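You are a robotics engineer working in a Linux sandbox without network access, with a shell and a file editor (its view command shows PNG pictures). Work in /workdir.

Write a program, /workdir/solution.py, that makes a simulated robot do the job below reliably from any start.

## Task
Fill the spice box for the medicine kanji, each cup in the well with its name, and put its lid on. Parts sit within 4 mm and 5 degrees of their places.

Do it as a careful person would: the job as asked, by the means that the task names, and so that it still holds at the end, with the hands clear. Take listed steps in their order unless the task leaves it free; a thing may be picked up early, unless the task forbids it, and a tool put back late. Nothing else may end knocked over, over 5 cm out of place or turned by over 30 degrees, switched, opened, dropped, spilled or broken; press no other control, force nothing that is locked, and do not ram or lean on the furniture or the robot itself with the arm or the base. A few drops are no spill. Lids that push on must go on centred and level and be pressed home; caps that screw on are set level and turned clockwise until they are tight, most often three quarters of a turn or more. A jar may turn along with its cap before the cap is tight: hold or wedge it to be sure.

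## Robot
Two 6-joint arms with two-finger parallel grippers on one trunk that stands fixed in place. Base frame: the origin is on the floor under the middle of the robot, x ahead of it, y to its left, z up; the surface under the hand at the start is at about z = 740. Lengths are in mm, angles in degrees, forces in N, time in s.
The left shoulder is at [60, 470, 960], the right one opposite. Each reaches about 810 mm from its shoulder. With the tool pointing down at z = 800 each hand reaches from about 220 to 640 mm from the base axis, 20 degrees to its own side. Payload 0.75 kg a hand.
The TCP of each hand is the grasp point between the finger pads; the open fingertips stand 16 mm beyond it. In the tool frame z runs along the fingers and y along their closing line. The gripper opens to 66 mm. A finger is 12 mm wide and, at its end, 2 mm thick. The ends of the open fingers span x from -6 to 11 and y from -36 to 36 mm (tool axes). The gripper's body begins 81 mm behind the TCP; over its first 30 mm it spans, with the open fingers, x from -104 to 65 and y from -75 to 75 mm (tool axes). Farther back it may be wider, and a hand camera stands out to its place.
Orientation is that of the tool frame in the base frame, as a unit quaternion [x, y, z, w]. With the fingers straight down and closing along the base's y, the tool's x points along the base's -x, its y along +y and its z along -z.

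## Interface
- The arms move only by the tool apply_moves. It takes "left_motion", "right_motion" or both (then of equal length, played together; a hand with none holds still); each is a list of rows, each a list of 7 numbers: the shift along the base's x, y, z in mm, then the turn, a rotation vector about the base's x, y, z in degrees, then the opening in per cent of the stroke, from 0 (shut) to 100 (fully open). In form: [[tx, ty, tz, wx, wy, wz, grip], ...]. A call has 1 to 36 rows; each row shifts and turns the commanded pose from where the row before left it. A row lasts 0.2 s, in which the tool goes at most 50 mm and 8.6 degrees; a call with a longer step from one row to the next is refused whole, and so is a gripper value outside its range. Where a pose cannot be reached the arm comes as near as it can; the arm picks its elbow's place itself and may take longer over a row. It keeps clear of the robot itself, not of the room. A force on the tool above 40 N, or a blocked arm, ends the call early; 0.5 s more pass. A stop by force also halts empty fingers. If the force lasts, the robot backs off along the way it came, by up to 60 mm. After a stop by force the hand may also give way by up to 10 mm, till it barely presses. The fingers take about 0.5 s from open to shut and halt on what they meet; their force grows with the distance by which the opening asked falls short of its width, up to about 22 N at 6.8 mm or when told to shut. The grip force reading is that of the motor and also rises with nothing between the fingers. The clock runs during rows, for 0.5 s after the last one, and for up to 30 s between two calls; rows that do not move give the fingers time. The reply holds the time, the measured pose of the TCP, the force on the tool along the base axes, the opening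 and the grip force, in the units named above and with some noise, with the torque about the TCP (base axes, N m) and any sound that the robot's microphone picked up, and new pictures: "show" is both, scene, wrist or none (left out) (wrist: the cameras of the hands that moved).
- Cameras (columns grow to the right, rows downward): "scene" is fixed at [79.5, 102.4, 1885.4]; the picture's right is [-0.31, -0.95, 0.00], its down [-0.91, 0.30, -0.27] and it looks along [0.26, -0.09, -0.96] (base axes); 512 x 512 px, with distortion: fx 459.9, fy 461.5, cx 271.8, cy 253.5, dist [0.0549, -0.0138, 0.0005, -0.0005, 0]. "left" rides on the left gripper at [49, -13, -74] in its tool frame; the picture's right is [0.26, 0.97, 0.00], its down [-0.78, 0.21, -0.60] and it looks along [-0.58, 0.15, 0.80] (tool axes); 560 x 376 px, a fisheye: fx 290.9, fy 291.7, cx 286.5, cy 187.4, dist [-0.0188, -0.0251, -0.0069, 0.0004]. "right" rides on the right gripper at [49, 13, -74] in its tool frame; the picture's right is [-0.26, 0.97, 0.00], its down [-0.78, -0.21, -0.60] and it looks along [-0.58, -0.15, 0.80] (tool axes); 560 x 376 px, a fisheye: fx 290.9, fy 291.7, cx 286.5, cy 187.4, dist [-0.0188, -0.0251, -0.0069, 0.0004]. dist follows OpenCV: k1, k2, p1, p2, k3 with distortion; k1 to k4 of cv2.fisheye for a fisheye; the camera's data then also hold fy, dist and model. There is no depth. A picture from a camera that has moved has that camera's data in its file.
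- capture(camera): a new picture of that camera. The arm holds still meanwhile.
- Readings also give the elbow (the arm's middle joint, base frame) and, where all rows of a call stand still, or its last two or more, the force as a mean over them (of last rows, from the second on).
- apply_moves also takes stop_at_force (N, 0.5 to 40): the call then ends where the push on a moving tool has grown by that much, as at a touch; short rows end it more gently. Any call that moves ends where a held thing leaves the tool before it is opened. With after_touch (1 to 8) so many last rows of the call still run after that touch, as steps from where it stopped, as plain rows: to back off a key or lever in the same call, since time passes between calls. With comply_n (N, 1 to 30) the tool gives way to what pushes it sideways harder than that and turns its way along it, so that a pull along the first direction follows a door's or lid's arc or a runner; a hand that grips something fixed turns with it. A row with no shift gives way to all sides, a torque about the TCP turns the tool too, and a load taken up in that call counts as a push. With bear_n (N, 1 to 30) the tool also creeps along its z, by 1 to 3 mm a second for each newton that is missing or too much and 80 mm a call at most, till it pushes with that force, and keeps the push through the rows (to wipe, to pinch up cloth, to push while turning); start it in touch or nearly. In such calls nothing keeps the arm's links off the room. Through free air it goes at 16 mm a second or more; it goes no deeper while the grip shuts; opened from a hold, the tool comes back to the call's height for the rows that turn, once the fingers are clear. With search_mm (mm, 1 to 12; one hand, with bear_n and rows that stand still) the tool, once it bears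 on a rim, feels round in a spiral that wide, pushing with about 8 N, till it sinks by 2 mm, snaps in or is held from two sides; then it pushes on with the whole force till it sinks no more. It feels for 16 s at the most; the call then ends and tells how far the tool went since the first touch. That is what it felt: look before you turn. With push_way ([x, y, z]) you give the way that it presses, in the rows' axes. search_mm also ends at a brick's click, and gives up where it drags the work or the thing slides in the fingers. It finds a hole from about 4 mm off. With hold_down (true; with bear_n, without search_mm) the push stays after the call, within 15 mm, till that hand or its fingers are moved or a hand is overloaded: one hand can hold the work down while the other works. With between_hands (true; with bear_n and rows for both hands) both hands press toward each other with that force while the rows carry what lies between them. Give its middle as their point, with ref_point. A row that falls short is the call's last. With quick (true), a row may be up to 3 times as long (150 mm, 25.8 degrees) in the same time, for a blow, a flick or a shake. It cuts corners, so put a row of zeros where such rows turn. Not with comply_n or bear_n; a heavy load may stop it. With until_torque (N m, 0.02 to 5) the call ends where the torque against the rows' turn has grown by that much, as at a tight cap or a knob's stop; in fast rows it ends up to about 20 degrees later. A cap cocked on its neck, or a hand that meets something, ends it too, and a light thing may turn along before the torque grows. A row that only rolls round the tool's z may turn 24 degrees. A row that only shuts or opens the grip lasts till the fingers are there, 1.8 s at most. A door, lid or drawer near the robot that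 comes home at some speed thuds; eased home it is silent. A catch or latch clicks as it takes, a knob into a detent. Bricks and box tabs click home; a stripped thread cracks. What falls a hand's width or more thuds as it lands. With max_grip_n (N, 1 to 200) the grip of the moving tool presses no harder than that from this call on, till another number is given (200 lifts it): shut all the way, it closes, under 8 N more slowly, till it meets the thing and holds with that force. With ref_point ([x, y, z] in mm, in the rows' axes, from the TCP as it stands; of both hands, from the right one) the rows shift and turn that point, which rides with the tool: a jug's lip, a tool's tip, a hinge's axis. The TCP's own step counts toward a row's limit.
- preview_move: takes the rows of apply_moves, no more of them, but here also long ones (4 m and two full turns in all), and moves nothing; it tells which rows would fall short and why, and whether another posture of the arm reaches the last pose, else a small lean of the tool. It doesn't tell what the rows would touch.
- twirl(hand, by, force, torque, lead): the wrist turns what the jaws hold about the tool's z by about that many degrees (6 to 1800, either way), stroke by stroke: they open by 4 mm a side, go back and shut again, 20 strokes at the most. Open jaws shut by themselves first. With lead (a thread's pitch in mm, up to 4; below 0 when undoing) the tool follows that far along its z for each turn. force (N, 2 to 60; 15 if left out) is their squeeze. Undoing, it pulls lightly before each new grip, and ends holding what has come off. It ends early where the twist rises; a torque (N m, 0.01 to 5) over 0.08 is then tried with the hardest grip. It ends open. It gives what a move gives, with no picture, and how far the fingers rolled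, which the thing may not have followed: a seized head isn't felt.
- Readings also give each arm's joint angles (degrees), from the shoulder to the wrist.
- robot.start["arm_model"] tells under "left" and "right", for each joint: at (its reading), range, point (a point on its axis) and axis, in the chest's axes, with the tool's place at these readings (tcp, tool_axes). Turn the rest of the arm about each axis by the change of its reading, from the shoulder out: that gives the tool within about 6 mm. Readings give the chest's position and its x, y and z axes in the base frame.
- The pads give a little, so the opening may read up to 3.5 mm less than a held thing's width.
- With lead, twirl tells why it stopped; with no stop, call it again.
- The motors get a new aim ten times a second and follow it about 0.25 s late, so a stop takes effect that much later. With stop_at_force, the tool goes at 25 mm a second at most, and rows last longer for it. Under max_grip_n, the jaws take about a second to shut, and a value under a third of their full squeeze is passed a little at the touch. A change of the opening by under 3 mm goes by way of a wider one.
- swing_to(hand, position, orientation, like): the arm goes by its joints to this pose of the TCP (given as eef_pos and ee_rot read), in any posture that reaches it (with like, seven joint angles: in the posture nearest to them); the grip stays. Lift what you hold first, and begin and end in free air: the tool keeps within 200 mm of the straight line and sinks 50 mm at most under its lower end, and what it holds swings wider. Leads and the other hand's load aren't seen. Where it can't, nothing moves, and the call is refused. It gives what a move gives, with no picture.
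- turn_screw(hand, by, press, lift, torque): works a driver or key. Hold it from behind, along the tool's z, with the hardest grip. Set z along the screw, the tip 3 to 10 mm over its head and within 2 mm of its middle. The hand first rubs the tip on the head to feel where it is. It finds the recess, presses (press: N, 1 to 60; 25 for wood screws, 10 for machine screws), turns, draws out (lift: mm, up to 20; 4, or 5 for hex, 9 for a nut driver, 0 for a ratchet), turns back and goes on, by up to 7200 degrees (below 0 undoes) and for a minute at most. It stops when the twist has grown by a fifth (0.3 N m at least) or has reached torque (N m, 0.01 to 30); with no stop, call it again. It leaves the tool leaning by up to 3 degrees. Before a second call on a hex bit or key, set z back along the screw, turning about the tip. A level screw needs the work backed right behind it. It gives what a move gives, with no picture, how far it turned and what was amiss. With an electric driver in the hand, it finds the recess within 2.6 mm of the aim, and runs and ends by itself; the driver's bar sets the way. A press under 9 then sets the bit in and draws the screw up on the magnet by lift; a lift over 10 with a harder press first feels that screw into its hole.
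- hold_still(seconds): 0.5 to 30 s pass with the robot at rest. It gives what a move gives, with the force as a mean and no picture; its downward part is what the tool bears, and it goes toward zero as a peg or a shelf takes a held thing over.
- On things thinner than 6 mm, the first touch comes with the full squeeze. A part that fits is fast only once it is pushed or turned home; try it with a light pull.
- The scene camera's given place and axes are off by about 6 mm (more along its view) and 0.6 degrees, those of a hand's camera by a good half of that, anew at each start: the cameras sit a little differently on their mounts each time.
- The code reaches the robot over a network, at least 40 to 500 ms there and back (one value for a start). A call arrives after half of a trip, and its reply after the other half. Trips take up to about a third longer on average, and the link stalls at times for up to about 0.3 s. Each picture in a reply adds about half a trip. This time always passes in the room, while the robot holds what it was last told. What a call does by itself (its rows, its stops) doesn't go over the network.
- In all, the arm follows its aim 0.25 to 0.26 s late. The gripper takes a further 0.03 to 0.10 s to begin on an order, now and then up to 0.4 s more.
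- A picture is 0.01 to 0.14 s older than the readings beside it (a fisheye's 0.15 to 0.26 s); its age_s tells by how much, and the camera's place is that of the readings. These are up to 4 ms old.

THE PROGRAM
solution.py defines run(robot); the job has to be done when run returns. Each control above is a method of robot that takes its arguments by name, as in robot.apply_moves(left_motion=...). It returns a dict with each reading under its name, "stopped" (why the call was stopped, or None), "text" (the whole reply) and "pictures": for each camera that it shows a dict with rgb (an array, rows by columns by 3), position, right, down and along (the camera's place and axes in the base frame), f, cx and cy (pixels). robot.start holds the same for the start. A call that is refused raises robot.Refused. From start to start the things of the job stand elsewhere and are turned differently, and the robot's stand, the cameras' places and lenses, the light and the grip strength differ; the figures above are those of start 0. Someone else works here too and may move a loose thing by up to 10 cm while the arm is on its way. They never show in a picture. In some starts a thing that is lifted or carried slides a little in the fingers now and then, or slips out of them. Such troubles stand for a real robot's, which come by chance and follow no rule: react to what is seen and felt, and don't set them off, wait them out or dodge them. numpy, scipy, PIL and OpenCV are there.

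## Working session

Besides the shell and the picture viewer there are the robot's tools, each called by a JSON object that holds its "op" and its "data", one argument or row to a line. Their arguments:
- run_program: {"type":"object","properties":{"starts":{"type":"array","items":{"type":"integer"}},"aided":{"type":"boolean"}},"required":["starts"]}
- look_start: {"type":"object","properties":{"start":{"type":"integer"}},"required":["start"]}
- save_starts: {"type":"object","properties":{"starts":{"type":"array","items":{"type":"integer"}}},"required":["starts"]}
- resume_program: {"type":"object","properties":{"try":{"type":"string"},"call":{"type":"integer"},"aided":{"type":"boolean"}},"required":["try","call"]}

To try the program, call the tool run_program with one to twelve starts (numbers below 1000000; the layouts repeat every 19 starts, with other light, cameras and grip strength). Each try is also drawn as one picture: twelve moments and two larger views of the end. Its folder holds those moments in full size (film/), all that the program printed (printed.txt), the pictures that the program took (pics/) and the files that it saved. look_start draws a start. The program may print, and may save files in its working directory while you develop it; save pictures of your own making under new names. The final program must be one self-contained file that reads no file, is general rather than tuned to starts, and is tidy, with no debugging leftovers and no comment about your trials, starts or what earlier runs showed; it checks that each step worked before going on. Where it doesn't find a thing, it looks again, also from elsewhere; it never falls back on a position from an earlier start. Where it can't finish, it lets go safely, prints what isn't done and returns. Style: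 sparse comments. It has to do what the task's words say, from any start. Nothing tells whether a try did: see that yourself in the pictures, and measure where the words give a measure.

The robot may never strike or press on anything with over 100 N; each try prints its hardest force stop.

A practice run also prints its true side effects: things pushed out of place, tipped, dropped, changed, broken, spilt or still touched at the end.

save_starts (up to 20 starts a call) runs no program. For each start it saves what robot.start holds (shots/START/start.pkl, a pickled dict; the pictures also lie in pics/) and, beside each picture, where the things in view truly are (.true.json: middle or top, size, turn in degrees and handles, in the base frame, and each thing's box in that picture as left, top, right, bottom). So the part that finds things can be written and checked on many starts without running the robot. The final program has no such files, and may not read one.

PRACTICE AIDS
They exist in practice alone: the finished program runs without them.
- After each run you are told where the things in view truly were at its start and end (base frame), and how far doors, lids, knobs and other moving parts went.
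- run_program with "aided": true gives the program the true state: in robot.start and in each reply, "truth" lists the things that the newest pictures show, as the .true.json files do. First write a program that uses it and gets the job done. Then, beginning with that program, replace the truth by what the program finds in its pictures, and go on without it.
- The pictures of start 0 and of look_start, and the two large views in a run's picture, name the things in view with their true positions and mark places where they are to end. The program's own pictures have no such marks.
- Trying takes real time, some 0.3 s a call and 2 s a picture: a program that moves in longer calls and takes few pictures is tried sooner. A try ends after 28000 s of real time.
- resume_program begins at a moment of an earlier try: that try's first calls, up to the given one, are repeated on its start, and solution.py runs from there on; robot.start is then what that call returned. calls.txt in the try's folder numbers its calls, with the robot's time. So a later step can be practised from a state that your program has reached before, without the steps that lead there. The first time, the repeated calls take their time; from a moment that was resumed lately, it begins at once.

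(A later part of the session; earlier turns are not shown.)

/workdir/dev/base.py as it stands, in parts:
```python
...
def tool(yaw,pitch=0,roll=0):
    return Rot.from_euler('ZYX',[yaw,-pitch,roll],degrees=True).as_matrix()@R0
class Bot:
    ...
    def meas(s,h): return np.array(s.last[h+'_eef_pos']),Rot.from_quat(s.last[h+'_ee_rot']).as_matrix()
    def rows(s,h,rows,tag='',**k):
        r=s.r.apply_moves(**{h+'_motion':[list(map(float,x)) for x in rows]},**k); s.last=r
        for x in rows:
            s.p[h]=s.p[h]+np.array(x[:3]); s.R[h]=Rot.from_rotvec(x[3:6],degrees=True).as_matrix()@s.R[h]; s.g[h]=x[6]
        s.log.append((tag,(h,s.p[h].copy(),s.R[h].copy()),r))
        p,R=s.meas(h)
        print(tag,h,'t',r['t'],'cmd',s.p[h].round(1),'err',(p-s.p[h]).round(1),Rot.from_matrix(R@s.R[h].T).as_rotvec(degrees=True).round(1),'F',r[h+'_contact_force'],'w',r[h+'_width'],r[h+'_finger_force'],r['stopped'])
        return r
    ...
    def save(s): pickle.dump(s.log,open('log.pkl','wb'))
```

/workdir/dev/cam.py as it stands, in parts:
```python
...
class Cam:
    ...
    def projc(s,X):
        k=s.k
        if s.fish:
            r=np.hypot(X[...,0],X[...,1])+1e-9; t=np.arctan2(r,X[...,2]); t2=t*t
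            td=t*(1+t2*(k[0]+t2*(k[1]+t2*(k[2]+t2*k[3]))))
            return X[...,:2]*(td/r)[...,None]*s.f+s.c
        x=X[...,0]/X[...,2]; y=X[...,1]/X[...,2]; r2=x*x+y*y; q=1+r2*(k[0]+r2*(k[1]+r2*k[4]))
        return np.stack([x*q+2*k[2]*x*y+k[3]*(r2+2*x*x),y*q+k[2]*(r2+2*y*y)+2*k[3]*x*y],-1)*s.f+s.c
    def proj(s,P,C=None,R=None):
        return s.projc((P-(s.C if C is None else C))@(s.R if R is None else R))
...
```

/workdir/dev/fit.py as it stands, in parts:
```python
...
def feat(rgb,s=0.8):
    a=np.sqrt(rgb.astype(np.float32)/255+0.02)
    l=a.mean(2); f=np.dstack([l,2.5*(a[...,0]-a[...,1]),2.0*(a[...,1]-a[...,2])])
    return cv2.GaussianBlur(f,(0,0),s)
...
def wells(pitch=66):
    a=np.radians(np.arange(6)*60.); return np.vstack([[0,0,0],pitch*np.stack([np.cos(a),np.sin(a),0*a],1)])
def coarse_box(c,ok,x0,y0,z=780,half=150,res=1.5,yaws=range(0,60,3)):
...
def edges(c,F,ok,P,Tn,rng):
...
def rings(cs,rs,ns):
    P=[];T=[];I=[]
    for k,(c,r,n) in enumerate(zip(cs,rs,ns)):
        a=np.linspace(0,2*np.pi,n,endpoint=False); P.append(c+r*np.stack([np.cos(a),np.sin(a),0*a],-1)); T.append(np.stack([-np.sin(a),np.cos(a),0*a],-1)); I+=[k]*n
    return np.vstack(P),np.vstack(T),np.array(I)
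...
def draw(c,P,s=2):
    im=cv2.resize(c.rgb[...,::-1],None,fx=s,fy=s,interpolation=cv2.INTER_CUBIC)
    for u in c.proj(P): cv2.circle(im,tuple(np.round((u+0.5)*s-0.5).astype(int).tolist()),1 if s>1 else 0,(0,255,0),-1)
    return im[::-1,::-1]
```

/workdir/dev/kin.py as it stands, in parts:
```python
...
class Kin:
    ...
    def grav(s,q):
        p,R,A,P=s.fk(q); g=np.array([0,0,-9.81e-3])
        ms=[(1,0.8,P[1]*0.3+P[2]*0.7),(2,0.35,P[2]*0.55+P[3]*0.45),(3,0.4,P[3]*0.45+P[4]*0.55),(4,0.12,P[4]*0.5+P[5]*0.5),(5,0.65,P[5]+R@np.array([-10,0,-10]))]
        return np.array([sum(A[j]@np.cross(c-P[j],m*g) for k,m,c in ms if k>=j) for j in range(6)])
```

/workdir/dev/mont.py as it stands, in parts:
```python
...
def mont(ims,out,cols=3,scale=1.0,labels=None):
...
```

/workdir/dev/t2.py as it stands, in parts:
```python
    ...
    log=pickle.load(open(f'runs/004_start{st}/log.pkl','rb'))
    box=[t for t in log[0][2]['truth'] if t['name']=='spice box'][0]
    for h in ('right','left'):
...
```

```bash
cd /workdir; cat > dev/t5.py <<'EOF'
import sys; sys.path.insert(0,'dev')
from fit import *; from kin import *
np.set_printoptions(precision=2,suppress=True,linewidth=200)
out=pickle.load(open('dev/boxfits2.pkl','rb'))
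for st in (12,6,4):
  log=pickle.load(open(f'runs/004_start{st}/log.pkl','rb'))
  for h in ('right','left'):
    O=[o for o in out if o['st']==st and o['h']==h]; K=Kin(log[0][2],h); box=O[0]['box']
    D=[]
    for o in O:
        r=o['r']; c=Cam(r['pictures'][h]); q=K.q(r)
        yaw=np.degrees(np.arctan2(o['R'][1,0],o['R'][0,0])); y0=box['yaw']+30+60*np.round((yaw-box['yaw']-30)/60)
        if abs(y0-yaw)>15: y0=box['yaw']+60*np.round((yaw-box['yaw'])/60)
        p,R,_,_=K.fk(q); qp=K.q(log[o['k']-1][2])
        D.append((q,K.grav(q),np.sign(q-qp),R.T@(c.C-p),R.T@c.R,c.R.T@(o['t']-c.C),c.R.T@o['R'],y0))
    tb=np.array([*box['centre'][:2],778.5]); qm=np.mean([d[0] for d in D],0)
    PR=dict(off=[3]*6,ct=[3]*3,cr=[.4]*3,box=[.3,.3,.3,.3],sc=[3],g=[1e-3,1,1,3,3,1e-3],dir=[.5]*6,lin=[2]*6,sg=[1e-3]*3+[1,1,1e-3],base=[2]*3+[.5]*2)
    for use in ('off ct cr box sc','off ct cr box sc g','off ct cr box sc g dir','off ct cr box sc g dir sg','off ct cr box sc g dir lin','off ct cr box sc g dir base'):
        ks=use.split(); pr=np.concatenate([PR[k] for k in ks]); sp=np.cumsum([len(PR[k]) for k in ks])[:-1]
        def un(x):
            v={k:np.zeros(len(a)) for k,a in PR.items()}; v.update(zip(ks,np.split(x,sp))); return v
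        def res(x,raw=False):
            v=un(x); E=[]
            for q,g,dr,ct,cR,t,R,y0 in D:
                p,Rt,_,_=K.fk(q+np.radians(v['off']+v['g']*g+v['dir']*dr+v['lin']*(q-qm)+v['sg']*np.tanh(g/0.05)))
                Rc=Rt@rv(np.radians(v['cr']))@cR; C=p+Rt@(ct+v['ct'])
                B=rv(np.radians([*v['base'][3:],0])); C=B@(C-K.P[1])+K.P[1]+v['base'][:3]; Rc=B@Rc
                E.append(np.r_[C+Rc@t*(1+v['sc'][0]/100)-tb-v['box'][:3],Rot.from_matrix(Rc@R@rv([0,0,-np.radians(y0+v['box'][3])])).as_rotvec(degrees=True)])
            E=np.array(E)
            return E if raw else np.r_[(E*[2,2,2,4,4,6]).ravel(),x/pr]
        x=least_squares(res,np.zeros(len(pr)),x_scale=pr,max_nfev=4).x; v=un(x)
        print(st,h[0],res(x,True).std(0),'sc',v['sc'],'ct',v['ct'],ks[-1],v[ks[-1]] if ks[-1]!='sc' else v['off'])
EOF
time python3 dev/t5.py
```

```text
12 r [0.7  0.5  1.11 0.32 0.36 0.19] sc [2.67] ct [ 5.59  1.97 -2.71] sc [ 0.57  0.09  0.77 -0.59 -2.49 -2.1 ]
12 r [0.7  0.5  1.05 0.27 0.36 0.19] sc [3.06] ct [ 5.62  1.76 -2.23] g [0.   0.08 0.37 0.71 0.15 0.  ]
12 r [0.54 0.51 1.08 0.28 0.35 0.17] sc [3.04] ct [ 5.63  1.8  -1.76] dir [ 0.01  0.   -0.02 -0.05  0.01 -0.1 ]
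12 r [0.53 0.51 1.09 0.28 0.35 0.17] sc [3.01] ct [ 5.58  1.8  -1.72] sg [ 0.   -0.    0.   -0.04  0.03  0.  ]
12 r [0.64 0.49 0.95 0.25 0.32 0.17] sc [0.65] ct [4.21 1.59 1.16] lin [-0.64 -1.42 -1.58  0.04 -1.25 -0.12]
12 r [0.53 0.48 1.02 0.24 0.33 0.18] sc [3.07] ct [ 5.34  1.54 -1.19] base [-2.61 -0.84  1.56 -0.2  -0.48]
12 l [1.14 0.71 0.97 0.27 0.45 0.23] sc [2.83] ct [-1.97 -1.93 -0.41] sc [ 0.15  0.37 -0.   -0.11 -0.38  5.01]
12 l [1.13 0.73 0.83 0.27 0.45 0.22] sc [3.28] ct [-2.06 -2.07  0.47] g [-0.    0.07 -0.09  0.63  0.34  0.  ]
12 l [0.89 0.74 0.81 0.26 0.44 0.17] sc [2.83] ct [-2.44 -1.52  0.56] dir [-0.04 -0.07 -0.08 -0.13 -0.09 -0.19]
12 l [0.91 0.7  0.81 0.27 0.44 0.16] sc [2.85] ct [-2.54 -1.66  0.55] sg [ 0.   -0.   -0.   -0.14 -0.15 -0.  ]
12 l [0.75 0.71 0.71 0.19 0.34 0.17] sc [-0.74] ct [-3.85 -0.94  3.06] lin [-0.92 -2.17 -2.04 -1.36 -2.33 -0.22]
12 l [0.82 0.73 0.78 0.21 0.41 0.18] sc [2.76] ct [-2.79 -1.49  1.8 ] base [-2.38  2.2   3.88  0.55  0.01]
6 r [0.98 0.81 1.05 0.21 0.26 0.21] sc [2.25] ct [0.79 4.06 3.3 ] sc [ 1.32  0.12  0.36 -2.59 -2.06  1.54]
6 r [0.98 0.75 1.02 0.2  0.26 0.22] sc [2.22] ct [0.7  4.07 3.71] g [ 0.   -0.03  0.07  0.52 -0.08  0.  ]
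6 r [0.85 0.67 0.97 0.19 0.28 0.19] sc [2.77] ct [1.46 3.64 3.47] dir [ 0.03 -0.02 -0.08 -0.14 -0.11 -0.09]
6 r [0.86 0.67 0.96 0.19 0.28 0.19] sc [2.79] ct [1.48 3.63 3.43] sg [ 0.    0.    0.    0.04 -0.01 -0.  ]
6 r [0.74 0.53 0.94 0.17 0.28 0.18] sc [1.55] ct [0.78 3.25 4.33] lin [-0.36 -0.13 -1.37 -0.52 -1.19 -0.12]
6 r [0.81 0.59 0.93 0.19 0.26 0.19] sc [3.17] ct [0.84 3.43 2.51] base [-3.18 -3.54  0.39 -0.08  0.18]
6 l [0.9  0.53 0.6  0.37 0.25 0.16] sc [3.21] ct [ 3.02 -1.6  -1.45] sc [-1.35  0.1  -0.29  3.02  1.38  0.78]
6 l [0.8  0.56 0.57 0.32 0.23 0.15] sc [3.7] ct [ 3.45 -1.41 -0.54] g [ 0.    0.08 -0.49  0.59  0.8   0.  ]
6 l [0.62 0.59 0.57 0.31 0.22 0.13] sc [3.66] ct [ 3.15 -1.36 -0.08] dir [ 0.04  0.   -0.02 -0.04  0.01 -0.05]
6 l [0.61 0.59 0.58 0.31 0.22 0.14] sc [3.68] ct [ 3.23 -1.46 -0.08] sg [ 0.   -0.    0.   -0.08 -0.38  0.  ]
6 l [0.6  0.53 0.57 0.26 0.22 0.13] sc [1.17] ct [ 1.55 -1.14  2.47] lin [-0.9  -1.64 -1.35 -1.16 -1.07 -0.25]
6 l [0.58 0.5  0.61 0.29 0.23 0.13] sc [3.52] ct [ 2.38 -1.77  1.2 ] base [-0.99  2.12  2.36  0.03  0.23]
4 r [0.61 0.88 0.88 0.46 0.33 0.2 ] sc [3.76] ct [0.3  0.41 0.88] sc [ 0.09  0.23 -0.21 -0.78  0.64 -1.11]
4 r [0.65 0.72 0.75 0.43 0.35 0.2 ] sc [3.45] ct [0.29 0.36 0.51] g [-0.   -0.08  0.05  0.23 -0.81 -0.  ]
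4 r [0.61 0.73 0.67 0.42 0.34 0.19] sc [3.33] ct [0.18 0.33 0.88] dir [-0.   -0.04 -0.06 -0.11 -0.04 -0.07]
4 r [0.6  0.74 0.66 0.42 0.34 0.19] sc [3.35] ct [0.22 0.33 0.83] sg [ 0.    0.   -0.   -0.02 -0.03 -0.  ]
4 r [0.59 0.71 0.68 0.38 0.32 0.13] sc [2.81] ct [0.2  0.27 1.89] lin [-0.05 -0.7  -0.4  -1.64 -0.31 -0.03]
4 r [0.56 0.68 0.71 0.35 0.31 0.21] sc [3.22] ct [0.68 0.66 2.68] base [ 0.85  0.64  2.64 -0.38  0.77]
4 l [0.78 0.79 0.45 0.17 0.26 0.17] sc [3.55] ct [-0.69  1.17 -0.77] sc [-0.39  0.31 -0.22  0.09  0.58 -1.  ]
4 l [0.76 0.71 0.46 0.18 0.25 0.18] sc [3.49] ct [-1.04  1.12 -0.45] g [ 0.   -0.02  0.19  0.84 -0.41 -0.  ]
4 l [0.74 0.46 0.53 0.17 0.22 0.11] sc [3.58] ct [-0.67  0.58  0.32] dir [-0.   -0.01 -0.07 -0.05 -0.06 -0.18]
4 l [0.68 0.48 0.51 0.16 0.22 0.11] sc [3.67] ct [-0.48  0.76  0.43] sg [ 0.    0.   -0.   -0.08 -0.4  -0.  ]
4 l [0.63 0.43 0.48 0.15 0.18 0.12] sc [2.52] ct [-1.04  0.99  1.28] lin [-0.7  -0.49 -0.48 -1.86 -0.91 -0.21]
4 l [0.73 0.45 0.54 0.17 0.21 0.1 ] sc [3.6] ct [-0.53  0.4   1.27] base [ 1.47  1.06  1.86 -0.09  0.13]
real	0m43.819s
user	0m43.663s
sys	0m0.364s
```

```bash
cd /workdir; cat > dev/t6.py <<'EOF'
import sys; sys.path.insert(0,'dev')
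from fit import *; from kin import *; from mont import mont
np.set_printoptions(precision=2,suppress=True,linewidth=200)
ims=[]
for st in (12,6,4):
    log=pickle.load(open(f'runs/004_start{st}/log.pkl','rb'))
    box=[t for t in log[0][2]['truth'] if t['name']=='spice box'][0]
    l=[l for l in log if l[0]=='park'][1]
    c=Cam(l[2]['pictures']['scene']); ok=np.ones((512,512),np.float32); ims.append(c.rgb[...,::-1])
    s,t,yaw=coarse_box(c,ok,*box['centre'][:2])
    P,T,I=rings(wells(),[25.5]*7,[60]*7); F=feat(c.rgb,0.5)
    x=np.array([*(c.C+(t-c.C)*(778.5-c.C[2])/(t[2]-c.C[2]))[:2],yaw,1,1])
    W=wells()[I]
    def mod(x): return (W*x[3]+(P-W)*x[4])@rv([0,0,np.radians(x[2])]).T+[x[0],x[1],778.5]
    for it in range(4):
        q,n,w=edges(c,F,ok,mod(x),T@rv([0,0,np.radians(x[2])]).T,2)
        x=least_squares(lambda x:w*((c.proj(mod(x))-q)*n).sum(1),x,loss='cauchy',f_scale=.4).x
    print(st,s,x,x[3]*66,box['centre'],box['yaw'])
mont(ims,'v/a.png',3)
out=pickle.load(open('dev/boxfits2.pkl','rb'))
o=out[16]; c=Cam(o['r']['pictures'][o['h']])
ims=[]
for o in (out[0],out[48]):
    c=Cam(o['r']['pictures'][o['h']])
    P,_,_=rings([np.array([0,0,z]) for z in (1.5,-8.5,-38.5)],[96,106.5,106],[200]*3)
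    ims.append(draw(c,P@o['R'].T+o['t'],3)[500:,420:1290])
mont(ims,'v/b.png',2)
EOF
time python3 dev/t6.py
```

```text
12 4.1479096 [408.25  14.8   25.92   1.03   1.  ] 67.66506530032025 [411.0, 25.0, 760.0] -94.0
6 3.8871229 [431.56 -14.21  21.74   1.03   1.02] 68.0538063414339 [427.0, -9.0, 760.0] -98.0
4 3.6629014 [384.79 -80.06  39.84   1.03   1.02] 68.10060716888012 [393.0, -64.0, 760.0] -80.0
real	0m3.686s
user	0m3.062s
sys	0m0.652s
```

View /workdir/v/a.png

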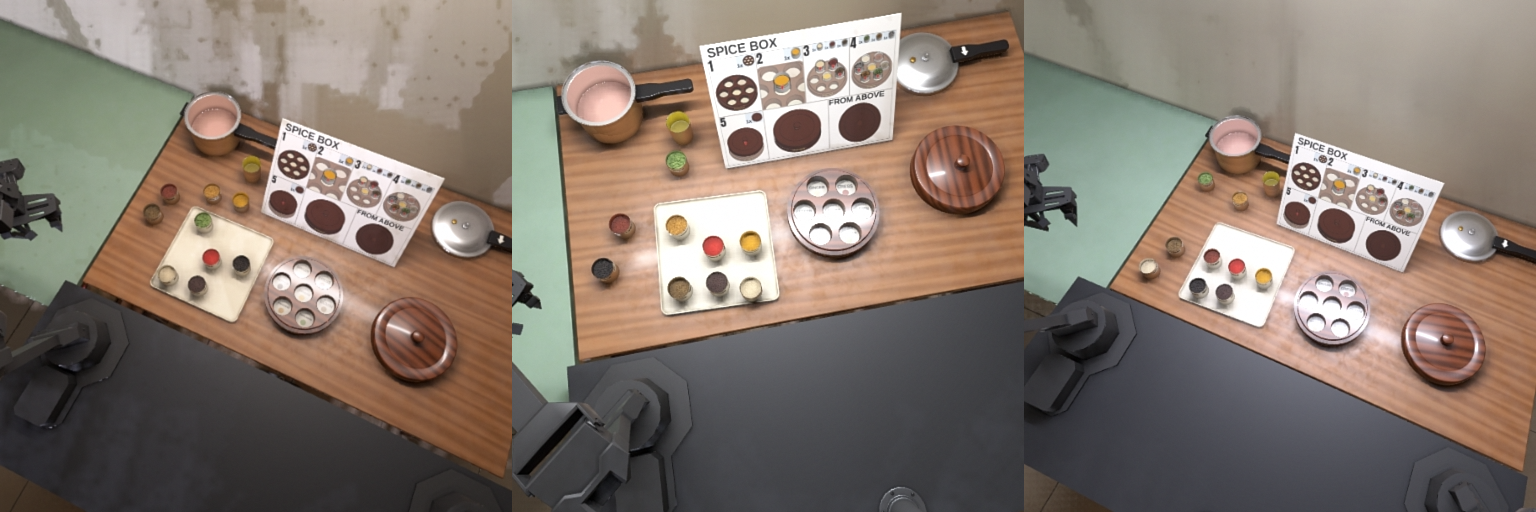

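View /workdir/v/b.png

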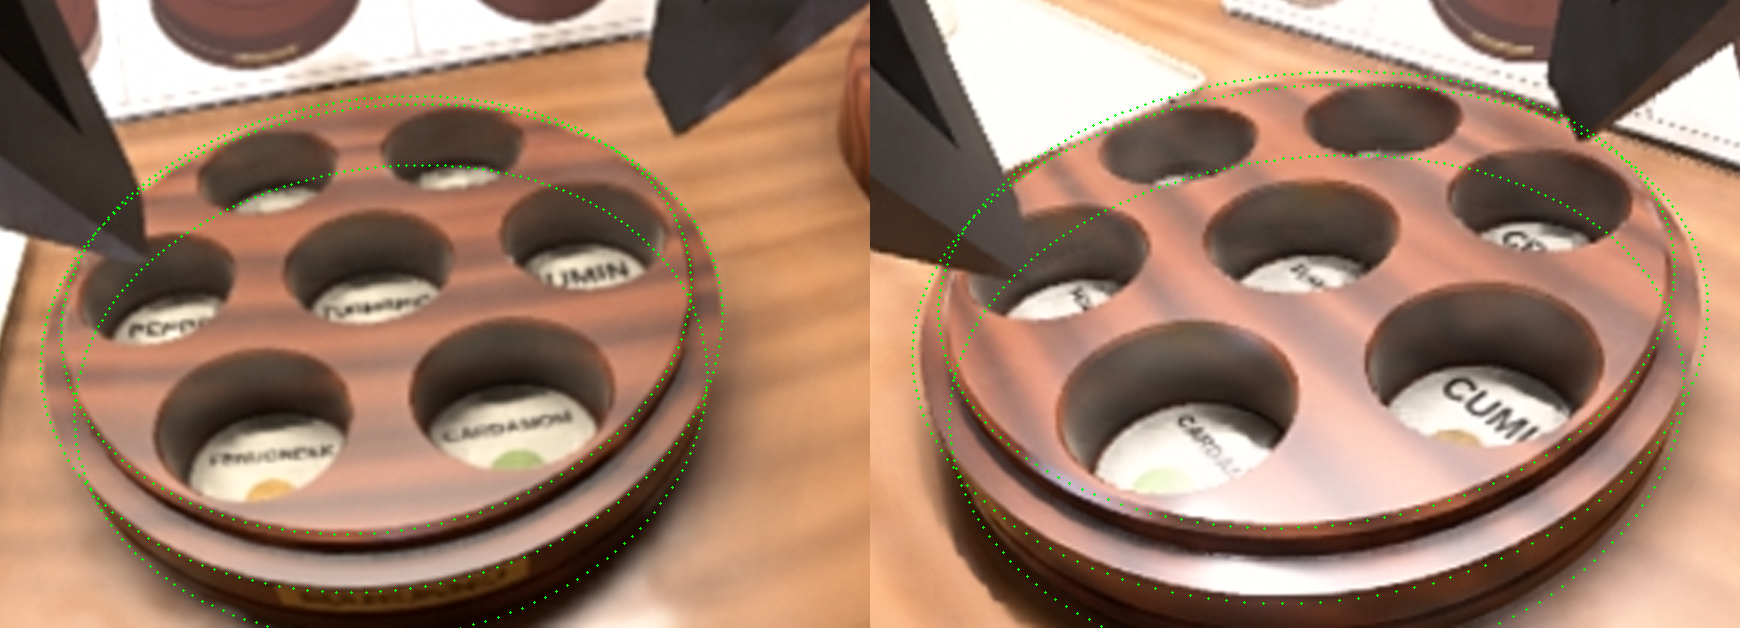

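```bash
cd /workdir; sed -i 's/^        print(tag,h/        if 0: print(tag,h/' dev/base.py; sed -i "s/s.log.append((tag,(h,s.p\[h\].copy(),s.R\[h\].copy()),r))/s.log.append((tag,(h,s.p[h].copy(),s.R[h].copy(),np.array(rows),k),r))/" dev/base.py
cat > solution.py <<'EOF'
import sys; sys.path.insert(0,'/workdir/dev')
from base import *
def run(robot):
    b=Bot(robot); h='right'
    def go(p,R,**k):
        b.p[h],b.R[h]=b.meas(h)
        return b.go(h,p,R,**k)
    def st(d,n=1,still=1,tag='s',**k): b.rows(h,[[*(np.array(d)/n),0,0,0,100]]*n+[[0]*6+[100]]*still,tag=tag,**k)
    try:
        go([420,-110,900],tool(45,15),tag='go')
        for i in range(4): st([0,0,0],tag='zero')
        b.last=robot.hold_still(seconds=3); b.log.append(('hold',None,b.last))
        for i in range(12): st([0,0,-2],tag='z-2')
        for i in range(12): st([0,0,2],tag='z+2')
        for i in range(10): st([1.4,1.4,0],tag='r+2')
        for i in range(10): st([-1.4,-1.4,0],tag='r-2')
        for i in range(8): st([1.4,-1.4,0],tag='t+2')
        for i in range(8): st([-1.4,1.4,0],tag='t-2')
        for i in range(3): st([0,0,-10],n=4,tag='z-10')
        for i in range(3): st([0,0,10],n=4,tag='z+10')
        for i in range(2): st([0,0,-30],n=4,tag='z-30')
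        for i in range(2): st([0,0,30],n=4,tag='z+30')
        for i in range(2): st([0,0,-30],n=4,tag='z-30s',stop_at_force=10)
        for i in range(2): st([0,0,30],n=4,still=8,tag='z+30w')
    finally: b.save()
EOF
```

```text
(no output)
```

{"op": "run_program", "data": {
  "starts": [6]
}}

```text
start 6: the program ran to its end; ended at 106 s after 80 calls; force stops 0; side effects: none; picture: runs/005_start6/film.png
truly, at the start (base frame, mm): spice box middle [427.0, -9.0, 760.0], turned -98.0 degrees; turmeric cup middle [384.0, 195.0, 767.0], turned -96.0 degrees; cumin cup middle [308.0, 369.0, 767.0], turned -103.0 degrees; cress cup middle [482.0, 483.0, 763.0], turned -146.0 degrees; ginger cup middle [278.0, 212.0, 767.0], turned -31.0 degrees; pepper cup middle [383.0, 531.0, 763.0], turned 24.0 degrees; fenugreek cup middle [453.0, 355.0, 767.0], turned -175.0 degrees; cardamom cup middle [615.0, 336.0, 763.0], turned 25.0 degrees; spice box lid middle [480.0, -324.0, 775.0], turned 180.0 degrees; chilli cup middle [388.0, 280.0, 767.0], turned -103.0 degrees; mustard cup middle [303.0, 284.0, 767.0], turned -96.0 degrees; cream tray middle [388.0, 280.0, 745.0], turned -93.0 degrees; leaflet middle [687.0, 15.0, 873.0], turned -90.0 degrees
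truly, at the end (base frame, mm): spice box middle [427.0, -9.0, 760.0], turned -98.0 degrees; turmeric cup middle [384.0, 195.0, 767.0], turned -96.0 degrees; cumin cup middle [308.0, 369.0, 767.0], turned -103.0 degrees; cress cup middle [482.0, 483.0, 763.0], turned -146.0 degrees; ginger cup middle [278.0, 212.0, 767.0], turned -31.0 degrees; pepper cup middle [383.0, 531.0, 763.0], turned 24.0 degrees; fenugreek cup middle [453.0, 355.0, 767.0], turned -175.0 degrees; cardamom cup middle [615.0, 336.0, 763.0], turned 25.0 degrees; spice box lid middle [480.0, -324.0, 775.0], turned 180.0 degrees; leaflet middle [687.0, 15.0, 873.0], turned -90.0 degrees; chilli cup middle [388.0, 280.0, 767.0], turned -103.0 degrees; mustard cup middle [303.0, 284.0, 767.0], turned -96.0 degrees; cream tray middle [388.0, 280.0, 745.0], turned -93.0 degrees
```

```bash
cd /workdir; cat > dev/t7.py <<'EOF'
import sys; sys.path.insert(0,'dev')
from fit import *; from kin import *
np.set_printoptions(precision=1,suppress=True,linewidth=200,sign=' ')
log=pickle.load(open(sys.argv[1]+'/log.pkl','rb')); h='right'
K=Kin(log[0][2],h); p=np.array(log[0][2][h+'_eef_pos']); R=Rot.from_quat(log[0][2][h+'_ee_rot']).as_matrix(); p0=None
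f=lambda a,d=1:' '.join(f'{x:5.{d}f}' for x in a)
for tag,c,r in log[1:]:
    if c:
        for x in c[3]: p=p+x[:3]; R=rv(np.radians(x[3:6]))@R
    m=np.array(r[h+'_eef_pos']); q=K.q(r); qc=K.ik(p,R,q)
    if p0 is None: p0=p.copy()
    tau=K.jac(q).T@np.r_[np.array(r[h+'_contact_force'])/1000,r[h+'_torque']]
    print(f'{tag:5s}',f(p-p0,0),'|',f(m-p0),'|',f(np.degrees(qc-q)),'|',f(-tau[:3]))
EOF
python3 dev/t7.py runs/005_start6
```

```text
go        0     0     0 |  -2.5  -2.0  -5.1 |   0.5  -0.5  -0.1  -1.7  -0.6   1.0 |  -0.3  -0.5   2.0
zero      0     0     0 |  -2.5  -2.0  -5.0 |   0.5  -0.5  -0.2  -1.7  -0.5   1.1 |   0.4  -0.1   1.8
zero      0     0     0 |  -2.6  -2.1  -4.9 |   0.5  -0.5  -0.2  -1.7  -0.5   1.1 |   0.1  -0.3   1.5
zero      0     0     0 |  -2.6  -2.1  -4.9 |   0.5  -0.4  -0.2  -1.7  -0.5   1.1 |  -0.5   0.1   1.7
zero      0     0     0 |  -2.6  -2.2  -4.8 |   0.5  -0.4  -0.2  -1.7  -0.5   1.1 |  -0.1   0.1   1.5
hold      0     0     0 |  -2.7  -2.2  -4.4 |   0.5  -0.3  -0.3  -1.7  -0.5   1.1 |   0.1  -0.3   1.1
z-2       0     0    -2 |  -3.1  -2.0  -4.4 |   0.5  -0.1  -0.1  -1.9  -1.0   1.6 |   0.1  -0.5   0.0
z-2       0     0    -4 |  -2.5  -1.7  -4.3 |   0.5   0.0   0.1  -1.9  -1.0   1.6 |   0.1  -0.1   0.5
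z-2       0     0    -6 |  -2.0  -1.2  -4.1 |   0.5   0.2   0.2  -1.9  -1.1   1.6 |  -0.5   0.6   0.9
z-2       0     0    -8 |  -1.4  -0.5  -4.0 |   0.5   0.3   0.3  -1.9  -1.1   1.6 |  -0.4   1.0   1.3
z-2       0     0   -10 |  -1.5  -0.7  -5.1 |   0.5   0.5   0.3  -1.9  -1.0   1.6 |  -0.1   0.7   1.0
z-2       0     0   -12 |  -1.0  -0.4  -5.3 |   0.5   0.7   0.3  -1.9  -1.0   1.6 |  -0.0   1.0   0.8
z-2       0     0   -14 |  -1.2  -0.3  -7.2 |   0.5   0.6   0.3  -1.9  -1.0   1.7 |  -0.3   1.2   0.7
z-2       0     0   -16 |  -1.1  -0.6  -9.2 |   0.5   0.7   0.2  -1.9  -1.1   1.7 |  -0.3   1.0   0.8
z-2       0     0   -18 |  -0.9  -0.3 -11.3 |   0.5   0.6   0.4  -1.9  -1.2   1.7 |  -0.2   0.9   0.7
z-2       0     0   -20 |  -1.3  -0.7 -14.2 |   0.5   0.6   0.2  -1.9  -1.0   1.7 |  -0.5   0.9   0.4
z-2       0     0   -22 |  -0.9  -0.4 -15.2 |   0.6   0.7   0.3  -2.0  -1.1   1.7 |  -0.5   1.5   1.1
z-2       0     0   -24 |  -1.0  -0.2 -17.0 |   0.6   0.7   0.3  -2.0  -1.1   1.8 |  -0.1   0.4   0.3
z+2       0     0   -22 |  -1.4  -0.6 -17.3 |   0.6   0.6   0.2  -2.0  -0.9   1.8 |  -0.4   0.2   0.2
z+2       0     0   -20 |  -2.0  -1.5 -17.7 |   0.6   0.4  -0.1  -2.0  -0.9   1.8 |  -0.2   0.2  -0.1
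z+2       0     0   -18 |  -2.6  -2.0 -18.0 |   0.6   0.2  -0.2  -2.0  -0.8   1.8 |   0.4  -0.1  -0.5
z+2       0     0   -16 |  -3.5  -3.1 -18.2 |   0.6   0.1  -0.3  -2.0  -1.0   1.8 |  -0.1  -1.0  -1.2
z+2       0     0   -14 |  -4.2  -3.9 -18.2 |   0.6  -0.1  -0.4  -2.0  -0.9   1.8 |   0.2  -1.0  -1.3
z+2       0     0   -12 |  -4.6  -4.3 -18.1 |   0.6  -0.2  -0.6  -2.0  -0.8   1.8 |  -0.2  -1.0  -0.6
z+2       0     0   -10 |  -4.7  -4.1 -17.1 |   0.6  -0.4  -0.5  -2.0  -0.9   1.8 |  -0.6  -1.5  -1.5
z+2       0     0    -8 |  -4.9  -4.1 -16.4 |   0.6  -0.6  -0.5  -2.0  -0.9   1.8 |  -0.2  -1.2  -1.0
z+2       0     0    -6 |  -5.0  -4.5 -15.5 |   0.6  -0.7  -0.6  -2.0  -0.9   1.8 |   0.1  -1.9  -1.4
z+2       0     0    -4 |  -4.8  -4.0 -14.2 |   0.6  -0.9  -0.4  -2.0  -0.9   1.8 |  -0.1  -1.5  -0.5
z+2       0     0    -2 |  -5.0  -4.6 -12.4 |   0.6  -0.8  -0.5  -2.0  -1.0   1.8 |   0.1  -1.7  -0.9
z+2       0     0     0 |  -4.6  -4.2 -11.2 |   0.6  -0.9  -0.5  -2.0  -0.8   1.8 |  -0.2  -2.1  -1.0
r+2       1     1     0 |  -2.9  -2.5  -7.8 |   0.6  -0.5  -0.4  -2.0  -0.9   1.8 |   0.2  -1.3  -1.3
r+2       3     3     0 |  -1.2  -0.9  -4.5 |   0.6  -0.2  -0.4  -2.0  -0.9   1.7 |  -0.0  -1.0  -1.5
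r+2       4     4     0 |   0.1   0.8  -2.0 |   0.6   0.2  -0.5  -2.0  -0.8   1.7 |  -0.3  -0.9  -1.8
r+2       6     6     0 |   1.8   2.4   1.3 |   0.6   0.6  -0.5  -2.0  -0.9   1.7 |  -0.1  -0.4  -2.2
r+2       7     7     0 |   2.7   3.4   1.3 |   0.6   0.6  -0.6  -2.0  -0.9   1.7 |  -0.3  -0.3  -2.0
r+2       8     8     0 |   4.2   4.7   1.2 |   0.6   0.7  -0.7  -2.0  -0.8   1.7 |  -0.3  -0.5  -2.3
r+2      10    10     0 |   6.1   6.5   1.3 |   0.6   0.5  -0.5  -2.0  -0.8   1.7 |   0.2  -0.5  -2.2
r+2      11    11     0 |   7.3   7.7   1.1 |   0.6   0.5  -0.7  -2.0  -0.8   1.7 |   0.2  -0.5  -2.3
r+2      13    13     0 |   8.5   9.1   1.3 |   0.6   0.7  -0.7  -2.0  -0.9   1.7 |   0.2  -0.8  -2.4
r+2      14    14     0 |   9.8  10.3   1.0 |   0.6   0.6  -0.8  -1.9  -0.6   1.7 |  -0.0  -0.6  -2.2
r-2      13    13     0 |  10.1  10.5   0.8 |   0.6   0.2  -0.1  -1.9  -0.9   1.7 |  -0.8  -0.2  -0.4
r-2      11    11     0 |  10.2  10.5   0.8 |   0.6  -0.2   0.5  -1.9  -1.1   1.7 |   0.1   0.4   1.2
r-2      10    10     0 |   8.3   8.6  -3.2 |   0.6  -0.5   0.4  -2.0  -1.1   1.7 |  -0.1  -0.0   1.6
r-2       8     8     0 |   6.6   6.6  -6.2 |   0.6  -0.8   0.4  -2.0  -1.0   1.7 |  -0.2   0.1   2.3
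r-2       7     7     0 |   4.9   5.0  -6.7 |   0.6  -0.8   0.3  -2.0  -1.0   1.7 |  -0.3  -0.6   1.7
r-2       6     6     0 |   4.1   4.3  -7.1 |   0.6  -1.0   0.5  -2.0  -1.1   1.7 |  -0.4   0.1   2.3
r-2       4     4     0 |   2.4   2.4  -5.9 |   0.6  -0.8   0.4  -2.0  -1.1   1.7 |  -0.1   0.1   2.2
r-2       3     3     0 |   0.8   1.0  -5.4 |   0.6  -0.8   0.4  -2.0  -1.1   1.7 |   0.1  -0.0   2.1
r-2       1     1     0 |  -0.4  -0.5  -5.9 |   0.6  -0.8   0.3  -2.0  -1.0   1.8 |   0.0  -0.4   1.7
r-2       0     0     0 |  -1.4  -1.4  -5.5 |   0.6  -0.9   0.5  -2.0  -1.1   1.8 |   0.1  -0.2   1.8
t+2       1    -1     0 |  -1.7  -1.8  -6.1 |   0.4  -0.9   0.3  -1.9  -1.0   1.5 |  -0.0  -0.5   1.3
t+2       3    -3     0 |  -0.6  -2.8  -6.0 |   0.3  -0.8   0.3  -1.8  -1.0   1.5 |   0.1  -0.6   1.7
t+2       4    -4     0 |   1.3  -4.9  -5.7 |   0.5  -0.8   0.3  -1.9  -1.0   1.6 |  -0.2  -0.3   1.6
t+2       6    -6     0 |   1.9  -5.7  -5.7 |   0.3  -0.8   0.2  -1.9  -1.0   1.5 |  -0.4  -0.1   1.9
t+2       7    -7     0 |   3.3  -7.2  -5.6 |   0.3  -0.7   0.2  -1.8  -1.0   1.4 |  -0.1  -0.1   1.2
t+2       8    -8     0 |   4.7  -8.9  -5.5 |   0.3  -0.6   0.2  -1.8  -1.0   1.4 |  -0.5  -0.6   0.9
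t+2      10   -10     0 |   6.2 -10.3  -5.4 |   0.4  -0.6   0.2  -1.8  -1.0   1.4 |  -0.3  -0.3   0.9
t+2      11   -11     0 |   7.0 -11.3  -5.3 |   0.2  -0.6   0.2  -1.9  -1.0   1.4 |   0.3  -0.7   0.7
t-2      10   -10     0 |   7.2 -11.6  -5.2 |   0.6  -0.6   0.2  -1.9  -1.0   1.6 |   0.1  -0.2   1.0
t-2       8    -8     0 |   7.2 -11.5  -5.0 |   0.8  -0.6   0.2  -2.0  -1.0   1.9 |   0.3  -0.2   1.5
t-2       7    -7     0 |   6.8 -11.2  -5.0 |   1.0  -0.5   0.2  -2.1  -0.9   2.1 |   0.7  -0.2   1.5
t-2       6    -6     0 |   5.4  -9.5  -4.8 |   0.9  -0.6   0.1  -2.1  -0.9   2.1 |  -0.1  -0.5   0.7
t-2       4    -4     0 |   3.6  -7.7  -4.7 |   1.0  -0.6   0.1  -2.1  -0.9   2.1 |   0.1  -0.2   1.0
t-2       3    -3     0 |   2.0  -5.9  -4.6 |   0.8  -0.6   0.1  -2.0  -0.9   2.1 |  -0.1  -0.6   0.4
t-2       1    -1     0 |   1.0  -5.3  -4.5 |   1.0  -0.6   0.1  -2.1  -0.9   2.2 |   0.0  -0.2   1.0
t-2       0     0     0 |  -0.7  -3.7  -4.5 |   0.9  -0.5   0.1  -2.1  -0.9   2.2 |   0.1  -0.0   1.0
z-10      0     0   -10 |   1.1  -2.0  -5.9 |   0.9   0.3   0.5  -2.1  -1.0   2.1 |   0.5   0.5   0.7
z-10      0     0   -20 |   1.0  -1.9 -13.6 |   0.9   0.6   0.3  -2.1  -1.0   2.1 |   0.7   1.4   1.3
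z-10      0     0   -30 |   1.0  -1.7 -22.6 |   0.8   0.7   0.3  -2.1  -1.1   2.1 |  -0.1   1.4   1.1
z+10      0     0   -20 |  -2.4  -4.6 -23.8 |   0.8  -0.1  -0.4  -2.1  -0.8   2.1 |   0.2  -1.0  -1.0
z+10      0     0   -10 |  -3.8  -5.8 -20.6 |   0.8  -0.8  -0.5  -2.1  -0.8   2.1 |   0.6  -1.5  -0.8
z+10      0     0     0 |  -3.6  -5.4 -10.5 |   0.8  -0.9  -0.5  -2.1  -0.9   2.1 |   0.6  -1.6  -1.0
z-30      0     0   -30 |   0.2  -2.0 -22.5 |   0.8   0.8   0.1  -2.1  -1.0   2.1 |   0.1   1.0   0.7
z-30      0     0   -60 |   0.4  -2.1 -52.8 |   0.8   0.8   0.1  -2.1  -1.0   2.2 |   0.1   1.2   1.0
z+30      0     0   -30 |  -4.7  -6.5 -40.6 |   0.8  -0.7  -0.8  -2.1  -0.7   2.1 |  -0.1  -1.5  -0.8
z+30      0     0     0 |  -4.4  -5.6 -10.9 |   0.8  -0.8  -0.7  -2.1  -0.7   2.1 |   0.0  -1.9  -1.1
z-30s     0     0   -30 |   0.1  -1.5 -23.2 |   0.8   0.7   0.2  -2.1  -1.0   2.1 |  -0.1   1.0   0.8
z-30s     0     0   -60 |   0.2  -1.6 -53.1 |   0.7   0.8   0.1  -2.1  -1.0   2.1 |  -0.1   1.0   0.7
z+30w     0     0   -30 |  -5.2  -6.5 -39.8 |   0.7  -0.6  -0.9  -2.1  -0.7   2.1 |  -0.2  -1.7  -1.1
z+30w     0     0     0 |  -4.3  -5.2 -10.8 |   0.7  -0.8  -0.7  -2.1  -0.7   2.0 |   0.1  -1.3  -0.6
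```

```bash
cd /workdir; cat > dev/t8.py <<'EOF'
import sys; sys.path.insert(0,'dev')
from fit import *; from mont import mont
log=pickle.load(open('runs/004_start6/log.pkl','rb'))
ims=[]
for l in log:
    if l[0]=='grip' and 'right' in l[2]['pictures']:
        im=l[2]['pictures']['right']['rgb'][...,::-1]
        im=(255*(im/255.)**0.55).astype(np.uint8)
        im=cv2.resize(im,None,fx=1.5,fy=1.5,interpolation=cv2.INTER_CUBIC)
        for x in range(0,560,50): cv2.putText(im,str(x),(int(x*1.5),560),0,0.4,(0,255,0),1); cv2.line(im,(int(x*1.5),540),(int(x*1.5),548),(0,255,0))
        for y in range(50,376,50): cv2.putText(im,'-'+str(y),(0,int(y*1.5)+4),0,0.4,(0,255,0),1)
        ims.append(im); print(l[2]['right_width'])
mont(ims,'v/a.png',2)
EOF
python3 dev/t8.py
```

```text
50.1
25.7
0.2
65.6
```

View /workdir/v/a.png

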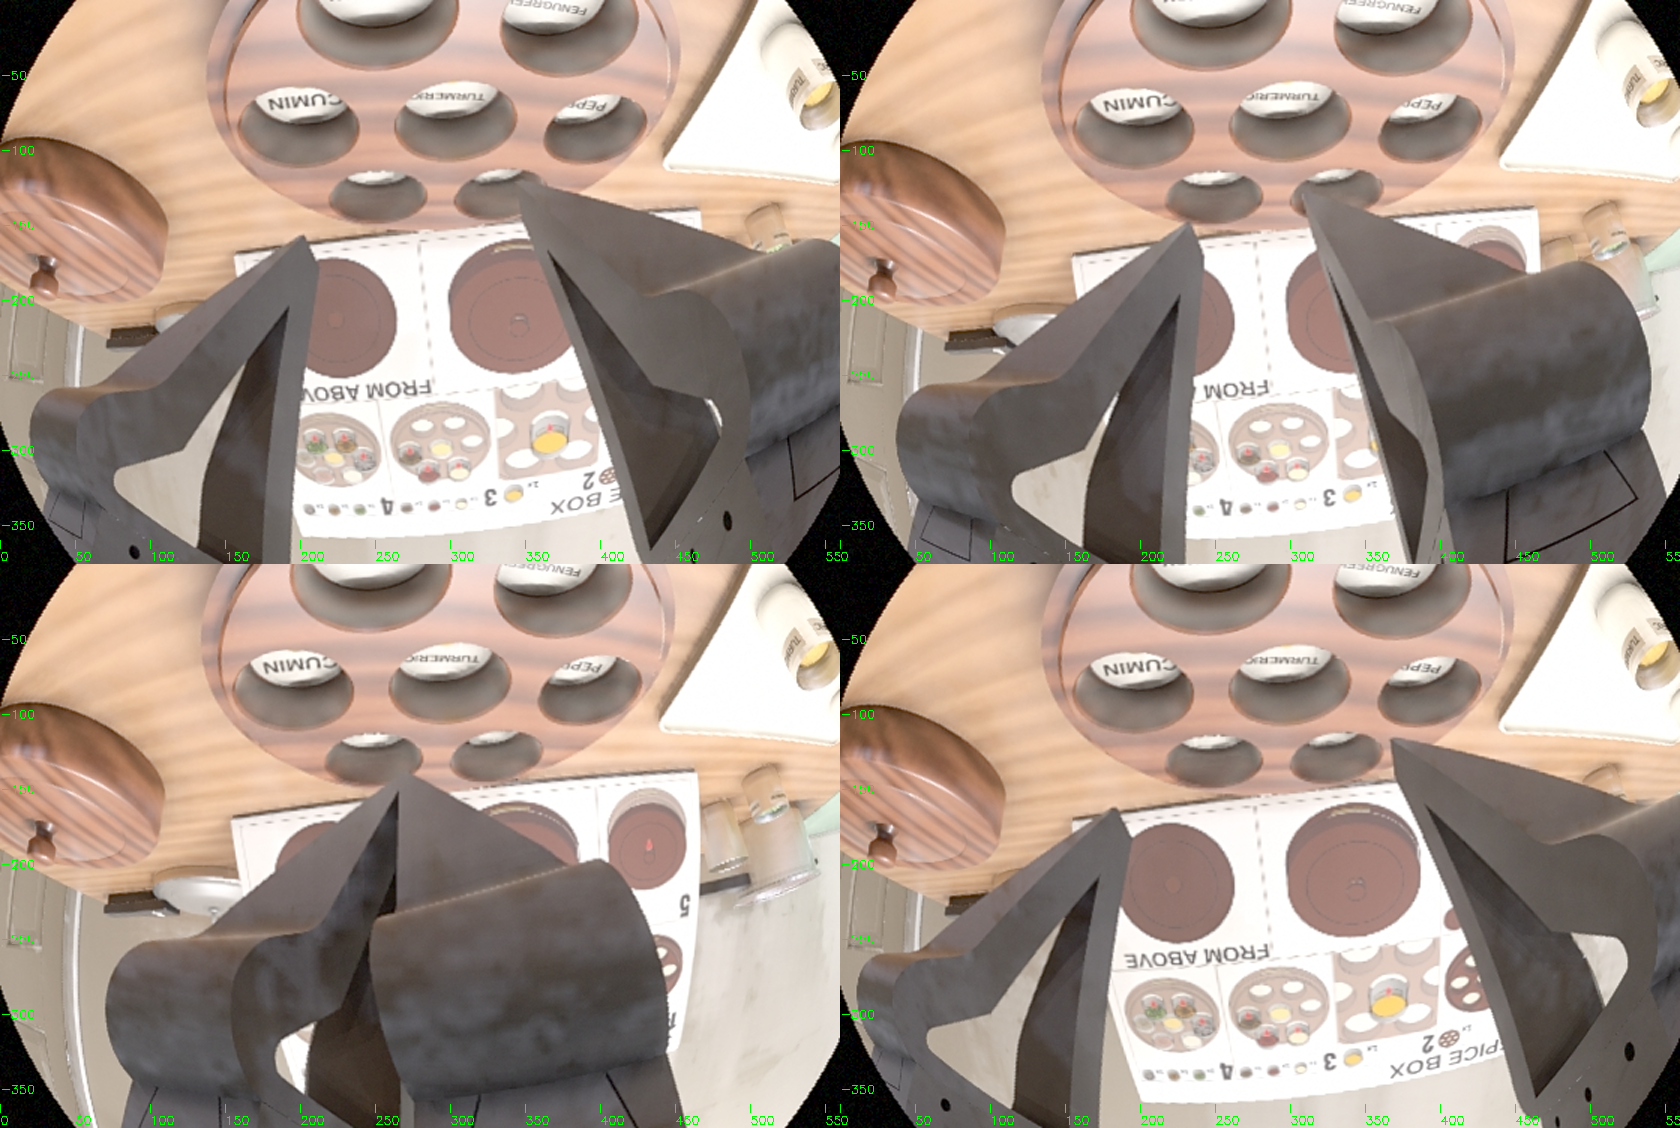

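```bash
cd /workdir; cat > dev/t9.py <<'EOF'
import sys; sys.path.insert(0,'dev')
from fit import *; from mont import mont
np.set_printoptions(precision=2,suppress=True,linewidth=200)
def toolcam(r,h):
    c=Cam(r['pictures'][h]); R=Rot.from_quat(r[h+'_ee_rot']).as_matrix(); c.C=R.T@(c.C-r[h+'_eef_pos']); c.R=R.T@c.R; return c
log=pickle.load(open('runs/004_start6/log.pkl','rb'))
G=[l[2] for l in log if l[0]=='grip' and 'right' in l[2]['pictures']]
c=toolcam(G[3],'right'); print(c.C,c.R.T)
def tri(obs):
    def res(X): return np.concatenate([c.proj(np.array([X[0],s*(X[1]+w/2),X[2]])-X[3:]*[0,1,0])-np.array(uv)/1.5 for s,w,uv in obs])
    r=least_squares(res,[0,0,0.,0,0,0]); print(r.x,abs(r.fun).max())
tri([(-1,65.6,(275,244)),(-1,50.1,(303,235)),(-1,25.7,(349,222)),(1,65.6,(552,175)),(1,50.1,(519,181)),(1,25.7,(464,192))])
tri([(-1,65.6,(292,274)),(-1,50.1,(319,266)),(-1,25.7,(364,255)),(1,65.6,(557,211)),(1,50.1,(523,216))])
tri([(-1,65.6,(85,388)),(-1,50.1,(97,385)),(-1,25.7,(120,381)),(-1,0,(152,375)),(1,25.7,(686,274)),(1,0,(568,303)),(1,50.1,(770,253))])
tri([(-1,65.6,(17,435)),(-1,50.1,(30,432)),(-1,25.7,(57,438)),(-1,0,(105,440)),(1,25.7,(812,375)),(1,0,(668,430))])
tri([(-1,65.6,(45,395)),(-1,50.1,(60,391)),(-1,25.7,(90,386)),(-1,0,(140,378)),(1,25.7,(742,262)),(1,0,(600,296))])
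tri([(-1,65.6,(258,315)),(-1,50.1,(288,307)),(-1,25.7,(340,294)),(1,65.6,(586,241)),(1,50.1,(549,251))])
def ray(uv):
    return least_squares(lambda d:c.projc(np.array([*d,1.]))-np.array(uv)/1.5,[0,0]).x
for s,uv in((-1,(263,563)),(1,(692,563))):
    d=c.R@np.r_[ray(uv),1]; print(c.C+d*(s*32.8-3-c.C[1])/d[1])
EOF
python3 dev/t9.py
```

```text
[ 48.98  12.28 -74.31] [[-0.26  0.97  0.  ]
 [-0.77 -0.21 -0.6 ]
 [-0.58 -0.15  0.8 ]]
[ 7.48  0.67 12.55 -0.03  4.4   0.  ] 1.2361110237165747
[-1.65  0.28 12.14  0.    4.24  0.  ] 1.5974421113875792
[ 17.47  27.8  -39.73  -0.     7.53   0.  ] 11.23812112792806
[ 25.52  24.79 -60.69  31.43   3.83   0.  ] 15.361020587349287
[ 26.03  23.25 -49.38   0.     2.95   0.  ] 4.464208931330745
[ 1.64  1.88 -6.97  2.92  4.2   0.  ] 1.266328365447464
[-16.92 -35.8  -55.75]
[ -4.18  29.8  -66.25]
```

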